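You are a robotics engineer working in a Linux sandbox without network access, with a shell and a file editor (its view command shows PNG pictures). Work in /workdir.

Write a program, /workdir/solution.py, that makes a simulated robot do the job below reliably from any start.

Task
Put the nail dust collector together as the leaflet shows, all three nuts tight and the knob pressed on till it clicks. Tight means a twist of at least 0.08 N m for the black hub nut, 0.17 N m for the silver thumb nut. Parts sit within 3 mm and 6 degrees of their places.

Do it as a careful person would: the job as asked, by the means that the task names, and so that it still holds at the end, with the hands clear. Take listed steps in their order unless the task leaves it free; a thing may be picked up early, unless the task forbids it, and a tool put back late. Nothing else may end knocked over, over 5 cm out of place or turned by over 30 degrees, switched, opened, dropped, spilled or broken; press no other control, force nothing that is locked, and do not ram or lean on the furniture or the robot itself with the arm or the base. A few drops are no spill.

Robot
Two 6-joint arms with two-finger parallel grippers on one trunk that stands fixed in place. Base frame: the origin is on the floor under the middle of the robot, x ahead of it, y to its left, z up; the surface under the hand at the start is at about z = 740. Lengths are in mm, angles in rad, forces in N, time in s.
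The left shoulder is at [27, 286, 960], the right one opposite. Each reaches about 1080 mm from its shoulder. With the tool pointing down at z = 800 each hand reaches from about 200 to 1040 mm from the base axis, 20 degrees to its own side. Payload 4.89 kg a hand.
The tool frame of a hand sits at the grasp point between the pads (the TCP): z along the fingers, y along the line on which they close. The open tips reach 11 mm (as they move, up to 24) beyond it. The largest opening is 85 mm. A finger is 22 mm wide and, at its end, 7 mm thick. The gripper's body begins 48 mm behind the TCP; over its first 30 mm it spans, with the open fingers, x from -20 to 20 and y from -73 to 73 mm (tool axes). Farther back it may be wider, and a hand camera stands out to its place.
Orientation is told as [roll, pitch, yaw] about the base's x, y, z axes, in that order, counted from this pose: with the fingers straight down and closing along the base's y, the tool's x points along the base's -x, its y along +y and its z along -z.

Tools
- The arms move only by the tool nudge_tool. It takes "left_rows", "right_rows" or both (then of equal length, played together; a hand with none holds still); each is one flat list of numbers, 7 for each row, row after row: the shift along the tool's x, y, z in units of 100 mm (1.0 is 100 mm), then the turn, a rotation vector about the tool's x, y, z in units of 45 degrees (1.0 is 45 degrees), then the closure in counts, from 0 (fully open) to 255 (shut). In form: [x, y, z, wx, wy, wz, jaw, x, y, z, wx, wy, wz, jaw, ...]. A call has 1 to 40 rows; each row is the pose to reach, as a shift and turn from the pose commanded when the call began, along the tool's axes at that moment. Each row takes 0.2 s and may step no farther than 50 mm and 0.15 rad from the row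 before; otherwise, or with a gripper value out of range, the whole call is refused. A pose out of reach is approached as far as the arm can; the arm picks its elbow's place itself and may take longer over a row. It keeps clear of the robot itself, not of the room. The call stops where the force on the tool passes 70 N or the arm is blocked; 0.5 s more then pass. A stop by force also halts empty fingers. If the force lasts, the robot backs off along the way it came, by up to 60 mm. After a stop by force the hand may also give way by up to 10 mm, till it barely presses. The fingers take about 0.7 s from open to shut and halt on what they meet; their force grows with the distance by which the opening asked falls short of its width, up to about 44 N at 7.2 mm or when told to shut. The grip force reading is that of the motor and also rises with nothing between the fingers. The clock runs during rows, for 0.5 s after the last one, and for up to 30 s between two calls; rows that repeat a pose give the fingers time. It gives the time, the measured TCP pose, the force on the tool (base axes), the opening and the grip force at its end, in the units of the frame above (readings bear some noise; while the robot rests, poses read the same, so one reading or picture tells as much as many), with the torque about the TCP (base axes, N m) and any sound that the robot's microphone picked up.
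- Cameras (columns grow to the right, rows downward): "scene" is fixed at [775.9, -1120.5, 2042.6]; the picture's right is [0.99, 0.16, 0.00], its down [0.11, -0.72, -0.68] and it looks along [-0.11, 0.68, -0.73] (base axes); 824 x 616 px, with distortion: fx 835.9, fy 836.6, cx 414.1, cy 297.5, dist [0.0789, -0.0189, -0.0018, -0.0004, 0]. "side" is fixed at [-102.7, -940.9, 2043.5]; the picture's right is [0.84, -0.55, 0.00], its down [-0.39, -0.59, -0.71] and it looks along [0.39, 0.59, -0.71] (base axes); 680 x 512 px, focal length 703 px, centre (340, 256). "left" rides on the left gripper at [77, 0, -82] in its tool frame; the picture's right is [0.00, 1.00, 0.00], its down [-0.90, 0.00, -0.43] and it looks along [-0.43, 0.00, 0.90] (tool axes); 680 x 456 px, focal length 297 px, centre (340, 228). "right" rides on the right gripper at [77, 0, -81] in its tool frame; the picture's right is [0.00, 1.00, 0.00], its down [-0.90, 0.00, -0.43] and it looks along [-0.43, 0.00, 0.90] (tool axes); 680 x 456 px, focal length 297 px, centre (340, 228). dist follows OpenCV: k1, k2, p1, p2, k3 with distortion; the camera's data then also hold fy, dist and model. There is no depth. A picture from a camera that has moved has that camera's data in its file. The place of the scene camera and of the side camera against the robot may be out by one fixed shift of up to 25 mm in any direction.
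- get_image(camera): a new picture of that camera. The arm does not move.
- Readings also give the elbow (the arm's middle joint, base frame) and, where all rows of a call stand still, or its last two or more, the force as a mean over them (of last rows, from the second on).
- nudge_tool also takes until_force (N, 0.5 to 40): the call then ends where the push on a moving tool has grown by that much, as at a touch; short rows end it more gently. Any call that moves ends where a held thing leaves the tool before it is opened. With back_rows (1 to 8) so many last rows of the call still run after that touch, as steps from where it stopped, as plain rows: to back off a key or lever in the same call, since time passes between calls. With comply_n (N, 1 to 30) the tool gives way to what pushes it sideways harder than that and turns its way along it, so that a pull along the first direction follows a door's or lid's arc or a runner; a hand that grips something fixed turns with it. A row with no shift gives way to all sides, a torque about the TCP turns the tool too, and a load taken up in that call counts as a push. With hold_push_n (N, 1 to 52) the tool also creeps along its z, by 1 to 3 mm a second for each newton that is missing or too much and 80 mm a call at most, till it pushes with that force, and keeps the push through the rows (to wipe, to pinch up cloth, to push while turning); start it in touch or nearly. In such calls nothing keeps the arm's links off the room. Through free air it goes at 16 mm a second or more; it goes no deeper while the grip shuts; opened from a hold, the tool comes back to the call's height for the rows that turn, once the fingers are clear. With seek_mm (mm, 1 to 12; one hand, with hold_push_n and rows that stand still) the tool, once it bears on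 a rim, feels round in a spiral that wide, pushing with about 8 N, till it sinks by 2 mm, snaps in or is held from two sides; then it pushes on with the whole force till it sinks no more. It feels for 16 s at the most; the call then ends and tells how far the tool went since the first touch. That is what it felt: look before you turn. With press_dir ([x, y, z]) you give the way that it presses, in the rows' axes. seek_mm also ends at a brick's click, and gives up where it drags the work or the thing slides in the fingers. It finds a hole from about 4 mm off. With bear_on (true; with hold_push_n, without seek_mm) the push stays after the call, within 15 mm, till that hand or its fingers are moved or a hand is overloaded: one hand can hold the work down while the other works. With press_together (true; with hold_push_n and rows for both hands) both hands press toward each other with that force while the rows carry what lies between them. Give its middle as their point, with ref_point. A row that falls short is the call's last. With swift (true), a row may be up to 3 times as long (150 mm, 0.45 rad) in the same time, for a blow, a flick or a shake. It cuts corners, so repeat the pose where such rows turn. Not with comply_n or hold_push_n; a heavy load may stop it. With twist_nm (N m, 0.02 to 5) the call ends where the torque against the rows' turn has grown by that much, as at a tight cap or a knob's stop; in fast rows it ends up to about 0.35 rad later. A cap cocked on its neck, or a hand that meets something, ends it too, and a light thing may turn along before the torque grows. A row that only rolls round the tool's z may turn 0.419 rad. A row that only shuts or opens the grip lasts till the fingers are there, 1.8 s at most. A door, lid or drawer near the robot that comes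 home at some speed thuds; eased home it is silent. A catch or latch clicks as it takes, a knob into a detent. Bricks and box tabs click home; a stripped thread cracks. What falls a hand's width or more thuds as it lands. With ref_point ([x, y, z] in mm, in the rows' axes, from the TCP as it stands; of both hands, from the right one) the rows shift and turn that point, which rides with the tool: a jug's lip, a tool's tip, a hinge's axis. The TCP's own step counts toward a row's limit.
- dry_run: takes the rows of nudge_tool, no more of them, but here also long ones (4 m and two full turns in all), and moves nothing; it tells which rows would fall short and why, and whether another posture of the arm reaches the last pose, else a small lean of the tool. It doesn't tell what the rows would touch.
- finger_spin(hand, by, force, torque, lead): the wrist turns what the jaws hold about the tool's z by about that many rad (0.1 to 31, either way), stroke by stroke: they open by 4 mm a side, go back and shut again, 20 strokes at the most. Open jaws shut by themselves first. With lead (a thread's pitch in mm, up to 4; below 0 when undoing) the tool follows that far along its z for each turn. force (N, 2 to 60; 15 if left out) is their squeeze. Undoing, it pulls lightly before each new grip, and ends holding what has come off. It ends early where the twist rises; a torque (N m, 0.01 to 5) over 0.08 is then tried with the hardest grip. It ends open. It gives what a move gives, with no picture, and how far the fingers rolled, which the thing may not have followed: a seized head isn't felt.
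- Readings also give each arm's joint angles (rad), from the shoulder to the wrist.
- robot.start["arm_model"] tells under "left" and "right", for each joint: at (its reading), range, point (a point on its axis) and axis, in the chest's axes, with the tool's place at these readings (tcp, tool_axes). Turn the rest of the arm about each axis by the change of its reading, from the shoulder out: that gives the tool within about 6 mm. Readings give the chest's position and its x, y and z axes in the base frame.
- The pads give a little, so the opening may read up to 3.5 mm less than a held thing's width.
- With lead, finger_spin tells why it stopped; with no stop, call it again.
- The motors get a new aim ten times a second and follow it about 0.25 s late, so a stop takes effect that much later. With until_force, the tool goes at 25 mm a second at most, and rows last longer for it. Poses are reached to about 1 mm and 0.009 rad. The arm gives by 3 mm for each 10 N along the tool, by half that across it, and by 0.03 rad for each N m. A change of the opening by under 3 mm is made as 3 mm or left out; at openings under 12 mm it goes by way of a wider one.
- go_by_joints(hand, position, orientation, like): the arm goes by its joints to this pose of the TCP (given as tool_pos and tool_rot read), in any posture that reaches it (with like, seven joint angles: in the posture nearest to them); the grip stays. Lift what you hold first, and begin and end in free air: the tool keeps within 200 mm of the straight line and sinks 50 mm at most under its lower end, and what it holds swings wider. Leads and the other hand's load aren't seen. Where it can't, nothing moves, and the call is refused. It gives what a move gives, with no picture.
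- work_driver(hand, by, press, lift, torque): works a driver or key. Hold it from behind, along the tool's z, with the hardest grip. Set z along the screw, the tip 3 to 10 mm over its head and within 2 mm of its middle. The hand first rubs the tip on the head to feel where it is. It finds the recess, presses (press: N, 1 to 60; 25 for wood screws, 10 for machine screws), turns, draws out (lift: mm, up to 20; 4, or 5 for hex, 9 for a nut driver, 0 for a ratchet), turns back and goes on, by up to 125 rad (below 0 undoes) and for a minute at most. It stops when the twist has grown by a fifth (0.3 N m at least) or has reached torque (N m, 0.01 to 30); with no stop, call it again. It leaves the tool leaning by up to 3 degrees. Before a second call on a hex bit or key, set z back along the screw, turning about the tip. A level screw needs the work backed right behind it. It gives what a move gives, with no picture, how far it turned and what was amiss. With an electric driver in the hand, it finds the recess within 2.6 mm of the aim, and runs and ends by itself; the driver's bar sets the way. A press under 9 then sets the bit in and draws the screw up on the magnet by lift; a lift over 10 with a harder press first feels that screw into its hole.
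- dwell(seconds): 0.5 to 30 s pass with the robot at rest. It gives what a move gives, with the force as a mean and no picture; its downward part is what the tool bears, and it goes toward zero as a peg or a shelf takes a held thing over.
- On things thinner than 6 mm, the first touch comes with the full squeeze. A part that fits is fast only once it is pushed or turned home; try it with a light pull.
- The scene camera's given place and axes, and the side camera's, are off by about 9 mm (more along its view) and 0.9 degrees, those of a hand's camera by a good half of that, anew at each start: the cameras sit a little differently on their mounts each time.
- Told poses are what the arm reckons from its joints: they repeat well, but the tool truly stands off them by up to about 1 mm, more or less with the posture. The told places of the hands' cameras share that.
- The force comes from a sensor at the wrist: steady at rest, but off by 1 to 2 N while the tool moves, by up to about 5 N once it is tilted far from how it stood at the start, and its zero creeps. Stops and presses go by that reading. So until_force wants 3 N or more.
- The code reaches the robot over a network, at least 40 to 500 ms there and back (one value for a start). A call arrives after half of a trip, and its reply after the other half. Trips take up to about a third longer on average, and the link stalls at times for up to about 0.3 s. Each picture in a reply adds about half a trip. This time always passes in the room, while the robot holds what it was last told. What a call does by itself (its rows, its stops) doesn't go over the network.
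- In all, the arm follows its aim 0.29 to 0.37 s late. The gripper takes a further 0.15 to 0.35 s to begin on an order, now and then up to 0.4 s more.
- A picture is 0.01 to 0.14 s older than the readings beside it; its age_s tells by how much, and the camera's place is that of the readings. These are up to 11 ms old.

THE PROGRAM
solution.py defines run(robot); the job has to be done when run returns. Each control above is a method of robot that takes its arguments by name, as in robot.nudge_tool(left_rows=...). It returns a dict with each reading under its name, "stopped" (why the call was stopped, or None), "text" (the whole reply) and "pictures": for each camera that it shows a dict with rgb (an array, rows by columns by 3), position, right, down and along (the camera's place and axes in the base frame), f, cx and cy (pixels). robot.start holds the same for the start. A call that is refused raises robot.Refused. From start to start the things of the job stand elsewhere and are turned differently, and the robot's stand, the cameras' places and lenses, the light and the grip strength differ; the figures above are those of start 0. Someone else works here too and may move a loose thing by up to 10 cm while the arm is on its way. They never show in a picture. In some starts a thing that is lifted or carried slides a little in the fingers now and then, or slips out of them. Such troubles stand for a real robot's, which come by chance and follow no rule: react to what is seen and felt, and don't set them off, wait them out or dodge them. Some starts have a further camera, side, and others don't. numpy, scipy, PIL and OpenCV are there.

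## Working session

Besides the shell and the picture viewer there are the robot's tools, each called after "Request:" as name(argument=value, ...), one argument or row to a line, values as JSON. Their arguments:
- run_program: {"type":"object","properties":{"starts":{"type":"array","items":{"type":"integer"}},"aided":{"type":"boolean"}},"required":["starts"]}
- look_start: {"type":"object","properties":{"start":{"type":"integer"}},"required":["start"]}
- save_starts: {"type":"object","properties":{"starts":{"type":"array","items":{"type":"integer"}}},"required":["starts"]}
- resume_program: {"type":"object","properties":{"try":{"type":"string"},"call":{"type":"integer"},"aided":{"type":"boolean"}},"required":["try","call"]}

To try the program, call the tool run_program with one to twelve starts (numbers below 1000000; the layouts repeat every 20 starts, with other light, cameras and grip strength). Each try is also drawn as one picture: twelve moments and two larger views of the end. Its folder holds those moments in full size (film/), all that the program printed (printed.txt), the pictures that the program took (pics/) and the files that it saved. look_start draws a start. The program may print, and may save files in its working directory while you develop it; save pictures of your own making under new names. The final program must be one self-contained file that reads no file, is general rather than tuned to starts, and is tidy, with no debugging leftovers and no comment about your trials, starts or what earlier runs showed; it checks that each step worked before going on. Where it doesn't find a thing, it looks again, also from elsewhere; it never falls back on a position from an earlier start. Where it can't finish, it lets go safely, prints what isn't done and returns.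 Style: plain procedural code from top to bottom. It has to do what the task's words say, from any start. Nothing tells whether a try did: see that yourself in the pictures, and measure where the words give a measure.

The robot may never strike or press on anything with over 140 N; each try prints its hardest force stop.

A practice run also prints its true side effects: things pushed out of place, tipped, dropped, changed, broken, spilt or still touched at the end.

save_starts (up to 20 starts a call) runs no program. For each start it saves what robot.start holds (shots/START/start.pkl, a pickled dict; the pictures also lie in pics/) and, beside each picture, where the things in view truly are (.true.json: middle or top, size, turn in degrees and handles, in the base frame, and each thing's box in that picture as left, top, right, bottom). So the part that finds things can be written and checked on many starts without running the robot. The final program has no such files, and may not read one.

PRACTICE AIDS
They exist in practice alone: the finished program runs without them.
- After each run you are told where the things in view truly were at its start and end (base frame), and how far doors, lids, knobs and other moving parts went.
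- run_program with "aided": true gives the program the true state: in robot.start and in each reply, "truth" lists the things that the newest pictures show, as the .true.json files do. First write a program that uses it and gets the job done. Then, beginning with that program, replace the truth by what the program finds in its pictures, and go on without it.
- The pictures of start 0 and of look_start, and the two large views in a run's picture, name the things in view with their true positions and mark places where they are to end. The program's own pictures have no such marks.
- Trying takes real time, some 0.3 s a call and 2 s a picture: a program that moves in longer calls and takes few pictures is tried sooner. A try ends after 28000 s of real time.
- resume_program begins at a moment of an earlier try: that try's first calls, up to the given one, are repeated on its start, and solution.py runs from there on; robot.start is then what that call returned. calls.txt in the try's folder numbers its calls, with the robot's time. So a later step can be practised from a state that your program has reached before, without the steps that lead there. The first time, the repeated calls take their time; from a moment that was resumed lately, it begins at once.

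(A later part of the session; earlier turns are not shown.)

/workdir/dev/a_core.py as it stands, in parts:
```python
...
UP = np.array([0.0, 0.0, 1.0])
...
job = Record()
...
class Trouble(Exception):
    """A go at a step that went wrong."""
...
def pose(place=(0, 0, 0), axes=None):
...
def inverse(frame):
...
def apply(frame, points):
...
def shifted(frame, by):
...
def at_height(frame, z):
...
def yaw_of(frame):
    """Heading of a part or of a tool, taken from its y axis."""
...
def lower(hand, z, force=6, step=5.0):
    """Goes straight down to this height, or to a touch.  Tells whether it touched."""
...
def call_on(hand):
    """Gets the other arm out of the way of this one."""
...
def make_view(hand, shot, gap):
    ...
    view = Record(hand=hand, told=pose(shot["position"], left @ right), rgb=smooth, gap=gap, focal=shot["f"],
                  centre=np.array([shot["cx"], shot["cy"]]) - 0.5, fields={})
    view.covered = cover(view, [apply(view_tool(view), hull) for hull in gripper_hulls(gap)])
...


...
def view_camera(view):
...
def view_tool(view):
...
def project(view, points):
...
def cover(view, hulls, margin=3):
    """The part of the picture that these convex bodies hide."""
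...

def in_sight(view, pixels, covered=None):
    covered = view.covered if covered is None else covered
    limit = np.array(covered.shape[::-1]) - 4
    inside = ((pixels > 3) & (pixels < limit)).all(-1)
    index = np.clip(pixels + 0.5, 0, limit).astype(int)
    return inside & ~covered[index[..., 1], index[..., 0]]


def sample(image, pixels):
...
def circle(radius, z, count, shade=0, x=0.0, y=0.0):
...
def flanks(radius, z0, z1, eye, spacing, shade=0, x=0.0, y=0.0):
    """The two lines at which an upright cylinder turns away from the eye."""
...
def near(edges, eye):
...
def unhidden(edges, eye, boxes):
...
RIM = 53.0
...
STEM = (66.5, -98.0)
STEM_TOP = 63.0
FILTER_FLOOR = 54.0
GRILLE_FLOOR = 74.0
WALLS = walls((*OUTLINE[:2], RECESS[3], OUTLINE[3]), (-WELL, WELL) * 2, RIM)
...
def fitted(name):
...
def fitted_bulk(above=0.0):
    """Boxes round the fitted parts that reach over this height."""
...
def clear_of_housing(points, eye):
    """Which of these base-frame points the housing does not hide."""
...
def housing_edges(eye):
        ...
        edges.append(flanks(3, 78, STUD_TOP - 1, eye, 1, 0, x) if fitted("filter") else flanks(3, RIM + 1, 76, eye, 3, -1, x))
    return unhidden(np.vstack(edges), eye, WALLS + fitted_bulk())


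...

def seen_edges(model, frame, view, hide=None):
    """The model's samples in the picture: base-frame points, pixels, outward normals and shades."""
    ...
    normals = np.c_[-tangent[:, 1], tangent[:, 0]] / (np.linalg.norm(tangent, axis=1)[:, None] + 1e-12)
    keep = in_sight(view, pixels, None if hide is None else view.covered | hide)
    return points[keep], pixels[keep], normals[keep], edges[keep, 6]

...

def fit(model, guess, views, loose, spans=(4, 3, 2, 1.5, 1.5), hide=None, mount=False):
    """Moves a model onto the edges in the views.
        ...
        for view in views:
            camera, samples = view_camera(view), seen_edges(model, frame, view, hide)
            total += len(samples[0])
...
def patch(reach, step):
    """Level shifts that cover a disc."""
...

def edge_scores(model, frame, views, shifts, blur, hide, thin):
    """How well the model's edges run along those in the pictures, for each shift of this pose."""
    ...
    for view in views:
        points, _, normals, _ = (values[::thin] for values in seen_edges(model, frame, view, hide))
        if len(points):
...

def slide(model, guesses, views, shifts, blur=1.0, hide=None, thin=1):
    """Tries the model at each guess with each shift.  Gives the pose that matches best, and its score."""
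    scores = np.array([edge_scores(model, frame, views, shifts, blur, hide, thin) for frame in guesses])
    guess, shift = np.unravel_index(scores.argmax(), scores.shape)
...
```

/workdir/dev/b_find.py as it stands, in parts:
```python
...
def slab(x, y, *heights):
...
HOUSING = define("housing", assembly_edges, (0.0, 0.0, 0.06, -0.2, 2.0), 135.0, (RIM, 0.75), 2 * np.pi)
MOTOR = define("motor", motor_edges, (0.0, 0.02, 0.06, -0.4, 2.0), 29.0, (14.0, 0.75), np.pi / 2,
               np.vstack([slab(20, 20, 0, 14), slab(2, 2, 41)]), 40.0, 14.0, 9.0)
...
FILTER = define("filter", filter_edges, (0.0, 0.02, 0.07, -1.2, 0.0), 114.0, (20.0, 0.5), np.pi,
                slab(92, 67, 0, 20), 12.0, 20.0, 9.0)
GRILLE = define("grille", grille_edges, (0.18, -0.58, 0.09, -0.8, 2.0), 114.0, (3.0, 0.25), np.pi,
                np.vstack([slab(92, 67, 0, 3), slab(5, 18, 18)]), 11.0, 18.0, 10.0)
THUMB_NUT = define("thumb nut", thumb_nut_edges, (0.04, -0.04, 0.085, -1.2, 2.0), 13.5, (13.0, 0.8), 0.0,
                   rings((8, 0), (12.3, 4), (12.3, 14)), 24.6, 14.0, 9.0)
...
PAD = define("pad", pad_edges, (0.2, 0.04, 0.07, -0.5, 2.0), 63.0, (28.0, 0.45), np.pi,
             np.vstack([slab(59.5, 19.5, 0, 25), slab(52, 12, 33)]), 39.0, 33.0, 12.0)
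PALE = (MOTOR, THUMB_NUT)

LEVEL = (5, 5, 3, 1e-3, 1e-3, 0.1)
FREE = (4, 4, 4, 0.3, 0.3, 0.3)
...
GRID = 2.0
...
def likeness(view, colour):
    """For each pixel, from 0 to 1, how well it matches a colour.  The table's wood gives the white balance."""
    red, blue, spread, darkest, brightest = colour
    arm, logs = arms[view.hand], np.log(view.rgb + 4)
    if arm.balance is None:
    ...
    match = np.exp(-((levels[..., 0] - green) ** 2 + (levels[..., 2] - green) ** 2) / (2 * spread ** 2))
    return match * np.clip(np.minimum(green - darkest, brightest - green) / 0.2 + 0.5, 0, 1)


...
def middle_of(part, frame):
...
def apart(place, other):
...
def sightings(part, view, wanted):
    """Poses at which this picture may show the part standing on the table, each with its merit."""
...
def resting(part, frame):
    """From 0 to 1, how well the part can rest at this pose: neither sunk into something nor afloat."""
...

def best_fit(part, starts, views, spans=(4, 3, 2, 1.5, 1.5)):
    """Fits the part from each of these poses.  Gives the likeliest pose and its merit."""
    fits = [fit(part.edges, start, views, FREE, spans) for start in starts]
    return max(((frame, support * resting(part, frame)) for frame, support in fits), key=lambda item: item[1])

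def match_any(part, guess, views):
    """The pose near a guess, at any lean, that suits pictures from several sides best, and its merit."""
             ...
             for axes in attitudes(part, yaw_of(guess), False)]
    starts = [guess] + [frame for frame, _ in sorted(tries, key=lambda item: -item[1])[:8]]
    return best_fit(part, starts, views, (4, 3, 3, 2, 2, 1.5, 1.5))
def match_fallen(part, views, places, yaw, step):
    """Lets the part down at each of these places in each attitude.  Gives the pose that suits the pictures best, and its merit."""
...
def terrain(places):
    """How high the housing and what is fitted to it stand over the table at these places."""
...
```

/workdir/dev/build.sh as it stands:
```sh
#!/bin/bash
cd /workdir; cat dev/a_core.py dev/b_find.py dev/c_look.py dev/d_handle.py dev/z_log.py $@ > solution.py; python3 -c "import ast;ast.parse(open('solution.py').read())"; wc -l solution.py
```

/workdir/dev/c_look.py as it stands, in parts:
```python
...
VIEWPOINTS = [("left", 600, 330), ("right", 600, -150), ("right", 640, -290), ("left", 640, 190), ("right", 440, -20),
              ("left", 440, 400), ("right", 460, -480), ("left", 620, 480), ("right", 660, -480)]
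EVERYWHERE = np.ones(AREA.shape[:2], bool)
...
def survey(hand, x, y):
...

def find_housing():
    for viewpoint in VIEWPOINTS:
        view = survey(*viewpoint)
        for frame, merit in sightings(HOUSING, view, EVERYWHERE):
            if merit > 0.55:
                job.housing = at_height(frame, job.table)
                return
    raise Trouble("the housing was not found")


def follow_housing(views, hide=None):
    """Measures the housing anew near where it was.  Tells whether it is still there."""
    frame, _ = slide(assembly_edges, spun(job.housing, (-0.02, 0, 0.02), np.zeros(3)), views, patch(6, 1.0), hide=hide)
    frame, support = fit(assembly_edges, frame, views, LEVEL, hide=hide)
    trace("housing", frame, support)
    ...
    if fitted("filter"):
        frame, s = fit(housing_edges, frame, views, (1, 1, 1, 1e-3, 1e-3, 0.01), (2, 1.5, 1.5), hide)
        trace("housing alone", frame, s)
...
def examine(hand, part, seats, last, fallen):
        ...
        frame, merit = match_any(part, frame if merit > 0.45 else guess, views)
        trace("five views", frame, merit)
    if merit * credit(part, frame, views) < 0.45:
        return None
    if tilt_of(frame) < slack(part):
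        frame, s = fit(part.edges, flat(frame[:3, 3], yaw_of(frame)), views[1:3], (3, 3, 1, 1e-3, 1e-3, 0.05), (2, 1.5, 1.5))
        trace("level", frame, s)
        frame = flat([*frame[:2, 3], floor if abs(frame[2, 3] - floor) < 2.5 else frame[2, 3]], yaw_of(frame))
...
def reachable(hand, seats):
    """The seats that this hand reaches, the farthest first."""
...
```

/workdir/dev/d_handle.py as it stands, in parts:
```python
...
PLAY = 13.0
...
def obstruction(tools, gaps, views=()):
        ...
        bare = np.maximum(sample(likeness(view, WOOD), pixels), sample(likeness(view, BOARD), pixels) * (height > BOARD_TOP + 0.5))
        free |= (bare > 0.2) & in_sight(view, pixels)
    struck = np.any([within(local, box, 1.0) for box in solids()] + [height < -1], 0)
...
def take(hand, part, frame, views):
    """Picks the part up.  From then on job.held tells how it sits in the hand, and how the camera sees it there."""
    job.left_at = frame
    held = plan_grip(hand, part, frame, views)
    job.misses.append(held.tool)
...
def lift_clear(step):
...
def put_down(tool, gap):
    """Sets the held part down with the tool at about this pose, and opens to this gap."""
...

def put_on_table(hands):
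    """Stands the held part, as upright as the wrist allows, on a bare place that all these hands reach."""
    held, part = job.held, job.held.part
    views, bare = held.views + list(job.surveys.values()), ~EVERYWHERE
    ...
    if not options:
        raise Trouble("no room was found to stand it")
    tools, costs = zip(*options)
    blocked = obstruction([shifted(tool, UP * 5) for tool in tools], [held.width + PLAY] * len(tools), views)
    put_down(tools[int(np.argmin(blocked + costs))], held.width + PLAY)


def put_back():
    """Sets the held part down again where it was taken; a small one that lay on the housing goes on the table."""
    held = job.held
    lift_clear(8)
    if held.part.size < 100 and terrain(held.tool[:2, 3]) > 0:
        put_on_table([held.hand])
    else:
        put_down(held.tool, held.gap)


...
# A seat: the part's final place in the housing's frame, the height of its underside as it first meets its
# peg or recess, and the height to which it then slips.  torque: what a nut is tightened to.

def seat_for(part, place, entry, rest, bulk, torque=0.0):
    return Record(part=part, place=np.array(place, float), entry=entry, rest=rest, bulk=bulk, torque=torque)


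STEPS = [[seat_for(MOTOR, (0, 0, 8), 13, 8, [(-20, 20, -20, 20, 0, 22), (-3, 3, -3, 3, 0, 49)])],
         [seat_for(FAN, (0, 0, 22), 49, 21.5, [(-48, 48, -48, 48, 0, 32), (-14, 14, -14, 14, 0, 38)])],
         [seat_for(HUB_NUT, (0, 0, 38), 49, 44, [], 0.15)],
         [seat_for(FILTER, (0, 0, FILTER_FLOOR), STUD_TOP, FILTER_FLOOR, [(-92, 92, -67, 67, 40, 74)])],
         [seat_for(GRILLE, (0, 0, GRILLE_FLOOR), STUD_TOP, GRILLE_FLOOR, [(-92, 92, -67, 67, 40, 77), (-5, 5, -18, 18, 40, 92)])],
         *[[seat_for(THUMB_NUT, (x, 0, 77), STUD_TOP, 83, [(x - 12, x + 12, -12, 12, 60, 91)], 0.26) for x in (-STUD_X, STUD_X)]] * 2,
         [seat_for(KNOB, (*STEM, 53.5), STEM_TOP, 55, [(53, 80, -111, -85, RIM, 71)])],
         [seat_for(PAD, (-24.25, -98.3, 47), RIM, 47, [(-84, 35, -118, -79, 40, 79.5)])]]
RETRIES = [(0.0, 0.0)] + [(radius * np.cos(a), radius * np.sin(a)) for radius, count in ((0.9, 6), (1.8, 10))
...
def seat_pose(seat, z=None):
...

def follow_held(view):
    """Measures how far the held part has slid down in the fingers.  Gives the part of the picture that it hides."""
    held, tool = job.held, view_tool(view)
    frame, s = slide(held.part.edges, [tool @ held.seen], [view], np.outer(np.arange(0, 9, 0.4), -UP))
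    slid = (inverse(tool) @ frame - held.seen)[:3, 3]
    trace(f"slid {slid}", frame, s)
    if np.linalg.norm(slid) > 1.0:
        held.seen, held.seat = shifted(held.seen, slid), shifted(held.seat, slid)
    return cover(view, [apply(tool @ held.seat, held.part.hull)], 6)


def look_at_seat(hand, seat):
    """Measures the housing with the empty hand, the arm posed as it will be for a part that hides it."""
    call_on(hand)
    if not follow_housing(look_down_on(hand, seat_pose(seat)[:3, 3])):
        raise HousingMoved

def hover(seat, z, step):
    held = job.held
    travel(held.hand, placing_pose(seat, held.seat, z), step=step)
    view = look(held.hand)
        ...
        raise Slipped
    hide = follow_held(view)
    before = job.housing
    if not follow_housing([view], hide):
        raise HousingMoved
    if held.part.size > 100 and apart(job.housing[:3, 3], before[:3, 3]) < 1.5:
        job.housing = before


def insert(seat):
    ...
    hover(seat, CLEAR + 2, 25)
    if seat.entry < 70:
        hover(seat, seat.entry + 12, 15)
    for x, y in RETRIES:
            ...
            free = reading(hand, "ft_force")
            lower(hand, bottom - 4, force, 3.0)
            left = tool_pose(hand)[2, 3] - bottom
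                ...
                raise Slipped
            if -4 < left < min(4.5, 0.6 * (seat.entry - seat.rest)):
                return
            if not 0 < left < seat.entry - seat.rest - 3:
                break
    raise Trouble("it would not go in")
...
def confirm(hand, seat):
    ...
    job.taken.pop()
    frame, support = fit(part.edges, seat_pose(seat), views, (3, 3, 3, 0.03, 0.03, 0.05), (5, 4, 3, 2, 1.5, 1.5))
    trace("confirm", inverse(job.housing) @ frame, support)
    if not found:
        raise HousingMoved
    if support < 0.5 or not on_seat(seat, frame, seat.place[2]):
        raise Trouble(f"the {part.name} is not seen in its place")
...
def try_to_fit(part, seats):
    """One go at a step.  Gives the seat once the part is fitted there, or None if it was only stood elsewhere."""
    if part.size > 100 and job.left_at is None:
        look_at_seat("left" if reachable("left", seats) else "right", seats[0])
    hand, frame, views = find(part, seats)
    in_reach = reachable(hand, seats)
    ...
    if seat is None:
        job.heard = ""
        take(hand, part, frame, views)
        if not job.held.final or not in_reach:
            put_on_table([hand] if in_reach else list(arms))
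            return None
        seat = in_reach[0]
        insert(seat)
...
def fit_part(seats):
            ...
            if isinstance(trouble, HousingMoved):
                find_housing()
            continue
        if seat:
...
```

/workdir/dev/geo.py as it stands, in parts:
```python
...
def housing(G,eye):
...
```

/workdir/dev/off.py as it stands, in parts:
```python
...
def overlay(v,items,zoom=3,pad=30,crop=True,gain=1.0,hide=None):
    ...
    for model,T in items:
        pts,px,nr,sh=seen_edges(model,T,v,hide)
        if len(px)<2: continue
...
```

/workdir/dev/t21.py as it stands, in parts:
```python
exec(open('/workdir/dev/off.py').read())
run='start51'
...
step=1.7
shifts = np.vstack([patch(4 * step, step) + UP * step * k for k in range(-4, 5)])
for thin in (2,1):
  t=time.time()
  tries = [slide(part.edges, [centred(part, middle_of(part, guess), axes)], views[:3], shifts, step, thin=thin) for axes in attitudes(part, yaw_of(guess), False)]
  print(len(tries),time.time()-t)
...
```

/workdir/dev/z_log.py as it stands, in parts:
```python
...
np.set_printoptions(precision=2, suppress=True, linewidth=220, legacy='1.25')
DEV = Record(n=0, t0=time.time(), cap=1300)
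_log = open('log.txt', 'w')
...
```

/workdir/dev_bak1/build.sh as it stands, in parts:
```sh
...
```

```bash
cd /workdir && rm -rf dev_bak2 && mkdir dev_bak2 && cp dev/[a-d]_*.py dev/z*.py dev_bak2/ && python3 - <<'EOF'
import re
def edit(path, pairs):
    s=open(path).read()
    for a,b in pairs:
        assert s.count(a)==1,(path,s.count(a),a)
        s=s.replace(a,b)
    open(path,'w').write(s)

edit('dev/a_core.py',[
('''def in_sight(view, pixels, covered=None):
    covered = view.covered if covered is None else covered
    limit = np.array(covered.shape[::-1]) - 4
    inside = ((pixels > 3) & (pixels < limit)).all(-1)
    index = np.clip(pixels + 0.5, 0, limit).astype(int)
    return inside & ~covered[index[..., 1], index[..., 0]]
''','''def in_sight(view, pixels):
    limit = np.array(view.covered.shape[::-1]) - 4
    inside = ((pixels > 3) & (pixels < limit)).all(-1)
    index = np.clip(pixels + 0.5, 0, limit).astype(int)
    return inside & ~view.covered[index[..., 1], index[..., 0]]
'''),
("def seen_edges(model, frame, view, hide=None):","def seen_edges(model, frame, view):"),
("in_sight(view, pixels, None if hide is None else view.covered | hide)","in_sight(view, pixels)"),
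("spans=(4, 3, 2, 1.5, 1.5), hide=None, mount=False","spans=(4, 3, 2, 1.5, 1.5), mount=False"),
("view_camera(view), seen_edges(model, frame, view, hide)","view_camera(view), seen_edges(model, frame, view)"),
("def edge_scores(model, frame, views, shifts, blur, hide, thin):","def edge_scores(model, frame, views, shifts, blur, thin):"),
("for values in seen_edges(model, frame, view, hide))","for values in seen_edges(model, frame, view))"),
("blur=1.0, hide=None, thin=1","blur=1.0, thin=1"),
("edge_scores(model, frame, views, shifts, blur, hide, thin) for","edge_scores(model, frame, views, shifts, blur, thin) for"),
('''    return unhidden(np.vstack(edges), eye, WALLS + fitted_bulk())
''','''    if fitted("grille") and not fitted("knob"):
        edges += [flanks(3, RIM, STEM_TOP - 1, eye, 0.5, 0, *STEM), near(circle(3, RIM, 24, -1, *STEM), eye)]
    return unhidden(np.vstack(edges), eye, WALLS + fitted_bulk())
'''),
("centre=np.array([shot[\"cx\"], shot[\"cy\"]]) - 0.5, fields={})","centre=np.array([shot[\"cx\"], shot[\"cy\"]]) - 0.5, fields={}, matches={})"),
])

edit('dev/b_find.py',[
('''    red, blue, spread, darkest, brightest = colour
''','''    if colour in view.matches:
        return view.matches[colour]
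    red, blue, spread, darkest, brightest = colour
'''),
('''    return match * np.clip(np.minimum(green - darkest, brightest - green) / 0.2 + 0.5, 0, 1)
''','''    view.matches[colour] = match * np.clip(np.minimum(green - darkest, brightest - green) / 0.2 + 0.5, 0, 1)
    return view.matches[colour]
'''),
("slab(5, 18, 18)]), 11.0, 18.0, 10.0)","slab(5, 18, 18)]), 11.0, 18.0, 12.0)"),
('''def best_fit(part, starts, views, spans''','''def tinted(part, frame, views):
    """Up to 1, whether the part's colour shows at this pose."""
    middle, shown = middle_of(part, frame), [0.0]
    points = middle + 0.6 * (apply(frame, part.hull) - middle)
    for view in views:
        pixels = project(view, points)
        seen = in_sight(view, pixels) & clear_of_housing(points, view_camera(view)[:3, 3])
        shown += [*sample(likeness(view, part.colour), pixels[None])[0, seen]]
    return min(1.0, 0.4 + 5 * np.mean(shown))


def best_fit(part, starts, views, spans'''),
('''    return max(((frame, support * resting(part, frame)) for frame, support in fits), key=lambda item: item[1])''',
'''    return max(((frame, support * resting(part, frame) * tinted(part, frame, views)) for frame, support in fits), key=lambda item: item[1])'''),
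("shifts = np.vstack([patch(4 * step, step) + UP * step * k for k in range(-4, 5)])","shifts = np.vstack([patch(12, step) + UP * step * k for k in range(-4, 5)])"),
("key=lambda item: -item[1])[:8]]","key=lambda item: -item[1])[:12]]"),
])

edit('dev/c_look.py',[
('''def find_housing():
    for viewpoint in VIEWPOINTS:
        view = survey(*viewpoint)
        for frame, merit in sightings(HOUSING, view, EVERYWHERE):
            if merit > 0.55:
                job.housing = at_height(frame, job.table)
                return
    raise Trouble("the housing was not found")
''','''def find_housing():
    """Looks for the housing all over the table.  Tells whether it was found."""
    for viewpoint in VIEWPOINTS:
        view = survey(*viewpoint)
        for frame, merit in sightings(HOUSING, view, EVERYWHERE):
            if merit > (0.45 if fitted("filter") else 0.55):
                job.housing = at_height(frame, job.table)
                return True
    return False
'''),
("def follow_housing(views, hide=None):","def follow_housing(views):"),
("views, patch(6, 1.0), hide=hide)","views, patch(6, 1.0))"),
("views, LEVEL, hide=hide)","views, LEVEL)"),
("(2, 1.5, 1.5), hide)","(2, 1.5, 1.5))"),
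('''    find_housing()
    for viewpoint in VIEWPOINTS[:2]:''','''    if not find_housing():
        raise Trouble("the housing was not found")
    for viewpoint in VIEWPOINTS[:2]:'''),
('''        trace("five views", frame, merit)
''','''        trace("five views", frame, merit)
        if merit < 0.6 and part.size < 100:
            again = match_fallen(part, views, middle_of(part, frame)[:2] + patch(16, GRID)[:, :2], yaw_of(frame), GRID)
            trace("again", *again)
            frame, merit = max((frame, merit), again, key=lambda item: item[1])
'''),
])

edit('dev/d_handle.py',[
('''    """Sets the held part down again where it was taken; a small one that lay on the housing goes on the table."""
    held = job.held
    lift_clear(8)
    if held.part.size < 100 and terrain(held.tool[:2, 3]) > 0:
        put_on_table([held.hand])
    else:
        put_down(held.tool, held.gap)
''','''    """Sets the held part down again where it was taken, or on the table if it lay on the housing and there is room."""
    held = job.held
    lift_clear(8)
    room = room_on_table([held.hand]) if over_housing(held.part, held.frame) else None
    put_down(held.tool if room is None else room, held.gap if room is None else held.width + PLAY)
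'''),
('''def put_on_table(hands):
    """Stands the held part, as upright as the wrist allows, on a bare place that all these hands reach."""
''','''def room_on_table(hands):
    """The tool's pose that stands the held part, as upright as the wrist allows, on a bare place that all these hands reach."""
'''),
('''        raise Trouble("no room was found to stand it")
''','''        return None
'''),
('''    put_down(tools[int(np.argmin(blocked + costs))], held.width + PLAY)
''','''    return tools[int(np.argmin(blocked + costs))]


def over_housing(part, frame):
    return terrain(apply(frame, part.hull)[:, :2]).any()
'''),
('''# peg or recess, and the height to which it then slips.  torque: what a nut is tightened to.

def seat_for(part, place, entry, rest, bulk, torque=0.0):
    return Record(part=part, place=np.array(place, float), entry=entry, rest=rest, bulk=bulk, torque=torque)
''','''# peg or recess, the height to which it then slips, and by how much the hand may stop short of that.
# bulk: boxes round the fitted part.  torque: what a nut is tightened to.

def seat_for(part, place, entry, rest, short, bulk, torque=0.0):
    return Record(part=part, place=np.array(place, float), entry=entry, rest=rest, short=short, bulk=bulk, torque=torque)
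'''),
("(0, 0, 8), 13, 8, [","(0, 0, 8), 13, 8, 3.5, ["),
("49, 21.5, [","49, 21.5, 4.5, ["),
("49, 44, [], 0.15","49, 44, 2.6, [], 0.15"),
("STUD_TOP, FILTER_FLOOR, [","STUD_TOP, FILTER_FLOOR, 4.5, ["),
("STUD_TOP, GRILLE_FLOOR, [","STUD_TOP, GRILLE_FLOOR, 4.5, ["),
("STUD_TOP, 83, [","STUD_TOP, 83, 2.6, ["),
("STEM_TOP, 55, [","STEM_TOP, 55, 4.0, ["),
("RIM, 47, [","RIM, 47, 4.3, ["),
('''    """Measures how far the held part has slid down in the fingers.  Gives the part of the picture that it hides."""
    held, tool = job.held, view_tool(view)
    frame, s = slide(held.part.edges, [tool @ held.seen], [view], np.outer(np.arange(0, 9, 0.4), -UP))
    slid = (inverse(tool) @ frame - held.seen)[:3, 3]
    trace(f"slid {slid}", frame, s)
    if np.linalg.norm(slid) > 1.0:
        held.seen, held.seat = shifted(held.seen, slid), shifted(held.seat, slid)
    return cover(view, [apply(tool @ held.seat, held.part.hull)], 6)
''','''    """Measures how far the held part has slid up or down in the fingers, and marks what it hides of the picture."""
    held, tool = job.held, view_tool(view)
    frame, score = slide(held.part.edges, [tool @ held.seen], [view], np.outer(np.arange(-10, 8, 0.4), UP))
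    slid = (inverse(tool) @ frame - held.seen)[:3, 3]
    trace(f"slid {slid}", frame, score)
    if np.linalg.norm(slid) > 1.4 and score > 0.2:
        held.seen, held.seat = shifted(held.seen, slid), shifted(held.seat, slid)
    view.covered |= cover(view, [apply(tool @ held.seat, held.part.hull)], 6)
'''),
('''    """Measures the housing with the empty hand, the arm posed as it will be for a part that hides it."""
    call_on(hand)
''','''    """Measures the housing with the empty hand, the arm posed as it will be for a part that hides it."""
'''),
('''    hide = follow_held(view)
    before = job.housing
    if not follow_housing([view], hide):
        raise HousingMoved
    if held.part.size > 100 and apart(job.housing[:3, 3], before[:3, 3]) < 1.5:
        job.housing = before
''','''    follow_held(view)
    if held.part not in BULKY and not follow_housing([view]):
        raise HousingMoved
'''),
('''def hover(seat, z, step):
''','''def hover(seat, z, step):
    """Holds the part over its seat, and measures both."""
'''),
("    if seat.entry < 70:\n","    if seat.entry < RIM:\n"),
('''            if -4 < left < min(4.5, 0.6 * (seat.entry - seat.rest)):
                return
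            if not 0 < left < seat.entry - seat.rest - 3:
''','''            if -4.5 < left < seat.short:
                return
            if not 0 < left < seat.entry - seat.rest - 1.3:
'''),
("lower(hand, bottom - 4, force, 3.0)","lower(hand, bottom - 5.5, force, 3.0)"),
('''    frame, support = fit(part.edges, seat_pose(seat), views, (3, 3, 3, 0.03, 0.03, 0.05), (5, 4, 3, 2, 1.5, 1.5))
''','''    lean = 1e-3 if part is PAD else 0.03
    frame, support = fit(part.edges, seat_pose(seat), views, (3, 3, 3, lean, lean, 0.05), (5, 4, 3, 2, 1.5, 1.5))
'''),
("    if support < 0.5 or not on_seat","    if support * tinted(part, frame, views) < 0.5 or not on_seat"),
('''    if part.size > 100 and job.left_at is None:
        look_at_seat("left" if reachable("left", seats) else "right", seats[0])
    hand, frame''','''    hand, frame'''),
('''        job.heard = ""
        take(hand, part, frame, views)
        if not job.held.final or not in_reach:
            put_on_table([hand] if in_reach else list(arms))
            return None
''','''        job.heard, job.left_at = "", frame
        if part in BULKY and in_reach and not over_housing(part, frame):
            look_at_seat(hand, in_reach[0])
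        take(hand, part, frame, views)
        if not job.held.final or not in_reach:
            room = room_on_table([hand] if in_reach else list(arms))
            if room is None:
                raise Trouble("no room was found to stand it")
            put_down(room, job.held.width + PLAY)
            return None
'''),
('''    job.left_at = frame
    held = plan_grip''','''    held = plan_grip'''),
])
s=open('dev/b_find.py').read()
s=s.replace("PALE = (MOTOR, THUMB_NUT)\n","PALE = (MOTOR, THUMB_NUT)\nBULKY = (FILTER, GRILLE, PAD)\n"); open('dev/b_find.py','w').write(s)
s=open('dev/off.py').read().replace("seen_edges(model,T,v,hide)","seen_edges(model,T,v)"); open('dev/off.py','w').write(s)
s=open('dev/z_log.py').read().replace("cap=1300","cap=1900"); open('dev/z_log.py','w').write(s)
EOF
bash dev/build.sh; python3 dev/names.py; sed -i 's/thin=thin) for axes/thin=thin) for axes/' dev/t21.py; cat >> dev/t21.py <<'EOF'
print('---')
for vs in (views[:3],views):
    t=time.time(); trace('any',*match_any(part,guess,vs)); print(time.time()-t)
t=time.time(); trace('fallen',*match_fallen(part, views, middle_of(part, guess)[:2] + patch(16, GRID)[:, :2], 0, GRID)); print(time.time()-t)
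EOF
python3 dev/t21.py | sed -n '/---/,$p'
```

```text
1684 solution.py
unused local self __str__
unused local self __str__
unused local y0 box_corners
unused local y1 box_corners
unused local z0 box_corners
unused local z1 box_corners
unused local spacing rectangle
unused local shade rectangle
unused local trim rectangle
unused local corners rectangle
unused local above fitted_bulk
unused local eye fan_edges
unused local eye grille_edges
unused local keep fit
unused local model slide
unused local views slide
unused local blur slide
unused local thin slide
unused local x slab
unused local y slab
unused local frame spun
unused local about spun
unused local lean attitudes
unused local spans best_fit
unused local step match_any
unused local shifts match_any
unused local shifts match_fallen
unused local local terrain
unused local score hunt
unused local beside hunt
unused local every hunt
unused local place look_down_on
unused local points misses
unused local points side_views
unused local shapes obstruction
unused local cost plan_grip
unused local top drag_clear
unused local hands room_on_table
unused local lowest room_on_table
unused local middle room_on_table
unused local gap screw
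unused local known send
unused local ok look
unused globals ['os']
---
any [ 611.59 -302.13  757.16] yaw -134.9 tilt 155.7 0.44
0.6529138088226318
any [ 613.65 -295.96  751.21] yaw -2.7 tilt 89.1 0.69
1.100691795349121
fallen [ 613.64 -295.95  751.22] yaw -2.7 tilt 89.0 0.68
1.6072475910186768
```

```bash
cd /workdir && sed -i 's/key=lambda item: -item\[1\])\[:12\]\]/key=lambda item: -item[1])[:25]]/' dev/b_find.py && python3 dev/t21.py | sed -n '/---/,$p'; (timeout 560 python3 dev/t18.py "range(0,41,2)" > /tmp/a.txt &  timeout 560 python3 dev/t18.py "range(1,41,2)" > /tmp/b.txt; wait); cat /tmp/a.txt /tmp/b.txt | sort -k2 -n | cut -c1-140
```

```text
---
any [ 613.75 -295.99  750.95] yaw -2.8 tilt 89.2 0.66
1.1155736446380615
any [ 613.65 -295.96  751.21] yaw -2.7 tilt 89.1 0.69
1.459045171737671
fallen [ 613.64 -295.95  751.22] yaw -2.7 tilt 89.0 0.68
1.4827604293823242
OK  0 motor [577.  -3. 811.] 10 => [577.  -4. 812.] tilt 11 merit 0.72 rest 1.00 19s
OK  1 motor [582.  -6. 814.] 0 => [582.  -6. 815.] tilt 0 merit 0.72 rest 1.00 20s
OK  2 fan [637.  86. 770.] 0 => [637.  86. 770.] tilt 3 merit 0.75 rest 1.00 2s
OK  3 hub nut [648. 134. 774.] 170 => [648. 134. 774.] tilt 174 merit 0.66 rest 1.00 6s
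OK  4 motor [598. -28. 768.] 0 => [597. -29. 768.] tilt 0 merit 0.92 rest 1.00 16s
OK  5 motor [616.  -7. 768.] 0 => [615.  -8. 768.] tilt 0 merit 0.92 rest 1.00 19s
OK  6 fan [756. 136. 802.] 43 => [755. 135. 802.] tilt 44 merit 0.79 rest 1.00 2s
OK  7 fan [771. 155. 782.] 36 => [771. 154. 782.] tilt 33 merit 0.82 rest 1.00 3s
OK  8 hub nut [741. 105. 800.] 0 => [740. 104. 800.] tilt 3 merit 0.81 rest 1.00 6s
OK  9 hub nut [763. 173. 791.] 0 => [762. 172. 790.] tilt 4 merit 0.76 rest 1.00 5s
OK  10 motor [659. -64. 764.] 12 => [660. -65. 765.] tilt 12 merit 0.88 rest 1.00 23s
OK  11 motor [651. -96. 761.] 123 => [652. -97. 762.] tilt 123 merit 0.79 rest 1.00 21s
OK  12 motor [572. -88. 758.] 104 => [572. -88. 758.] tilt 104 merit 0.76 rest 1.00 32s
OK  13 filter [838. 353. 758.] 0 => [838. 354. 758.] tilt 0 merit 0.92 rest 1.00 42s
OK  14 grille [675. 217. 793.] 23 => [674. 217. 793.] tilt 23 merit 0.81 rest 1.00 110s
OK  15 filter [683. 163. 804.] 0 => [684. 164. 804.] tilt 0 merit 0.64 rest 1.00 76s
OK  16 grille [646.  79. 823.] 0 => [646.  79. 825.] tilt 0 merit 0.80 rest 1.00 97s
BAD 17 thumb nut [ 714. -218.  755.] 0 => [ 670. -189.  755.] tilt 6 merit 0.80 rest 1.00 8s
OK  18 thumb nut [721.  57. 830.] 0 => [720.  57. 831.] tilt 2 merit 0.67 rest 1.00 13s
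BAD 19 thumb nut [579.  82. 830.] 90 => [587. -62. 763.] tilt 127 merit 0.57 rest 1.00 21s
OK  20 filter [875. 188. 777.] 24 => [876. 187. 777.] tilt 24 merit 0.61 rest 1.00 63s
OK  21 filter [707. 348. 758.] 0 => [706. 348. 758.] tilt 0 merit 0.85 rest 1.00 78s
OK  22 grille [622. 155. 823.] 0 => [621. 155. 824.] tilt 0 merit 0.85 rest 1.00 55s
OK  23 thumb nut [649. 114. 824.] 0 => [648. 114. 824.] tilt 2 merit 0.67 rest 1.00 13s
OK  24 thumb nut [641. 186. 824.] 0 => [640. 185. 824.] tilt 1 merit 0.66 rest 1.00 9s
OK  25 thumb nut [614. 217. 824.] 0 => [613. 217. 824.] tilt 3 merit 0.66 rest 1.00 12s
OK  26 knob [ 672. -165.  756.] 180 => [ 671. -167.  755.] tilt 180 merit 0.91 rest 1.00 3s
OK  27 knob [618.  84. 802.] 0 => [618.  85. 803.] tilt 0 merit 0.89 rest 1.00 9s
OK  28 pad [781. -12. 770.] 5 => [781. -12. 770.] tilt 6 merit 0.89 rest 1.00 7s
OK  29 pad [635. 193. 803.] 0 => [635. 194. 804.] tilt 4 merit 0.81 rest 1.00 19s
OK  30 knob [664. -64. 748.] 180 => [665. -65. 749.] tilt 179 merit 0.88 rest 1.00 3s
OK  31 knob [394. -52. 753.] 90 => [394. -54. 754.] tilt 92 merit 0.85 rest 1.00 6s
OK  32 pad [607. -10. 810.] 0 => [609. -11. 811.] tilt 1 merit 0.85 rest 1.00 11s
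OK  33 pad [594.  -2. 807.] 11 => [595.  -3. 807.] tilt 11 merit 0.78 rest 1.00 16s
OK  34 knob [ 641. -190.  770.] 0 => [ 641. -191.  771.] tilt 1 merit 0.62 rest 0.75 3s
OK  35 knob [ 663. -124.  754.] 34 => [ 664. -125.  754.] tilt 36 merit 0.89 rest 1.00 4s
OK  36 pad [ 756. -126.  764.] 15 => [ 757. -127.  764.] tilt 15 merit 0.81 rest 1.00 11s
OK  37 knob [681.  42. 802.] 0 => [681.  42. 803.] tilt 1 merit 0.95 rest 1.00 5s
OK  38 knob [701. -12. 800.] 90 => [701. -13. 800.] tilt 91 merit 0.83 rest 1.00 5s
OK  39 pad [720. -64. 810.] 0 => [721. -64. 811.] tilt 0 merit 0.92 rest 1.00 20s
OK  40 pad [699. -19. 803.] 0 => [699. -18. 804.] tilt 4 merit 0.92 rest 1.00 14s
```

```bash
cd /workdir && python3 - <<'EOF'
s=open('dev/b_find.py').read()
a='''    """Up to 1, whether the part's colour shows at this pose."""
'''
b='''    """Up to 1, whether the part's colour shows at this pose.  The pale parts take on that of what is round them."""
'''
assert a in s; s=s.replace(a,b)
a="    return min(1.0, 0.4 + 5 * np.mean(shown))"
s=s.replace(a,"    return 1.0 if part in PALE else min(1.0, 0.4 + 5 * np.mean(shown))")
open('dev/b_find.py','w').write(s)
EOF
python3 dev/t18.py "[19]"; bash dev/build.sh; df -h /workdir | tail -1; du -sh runs
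```

```text
BAD 19 thumb nut [579.  82. 830.] 90 => [587. -62. 763.] tilt 127 merit 0.57 rest 1.00 12s
1684 solution.py
/dev/vda        252G  5.0G   77G   7% /
3.2G	runs
```

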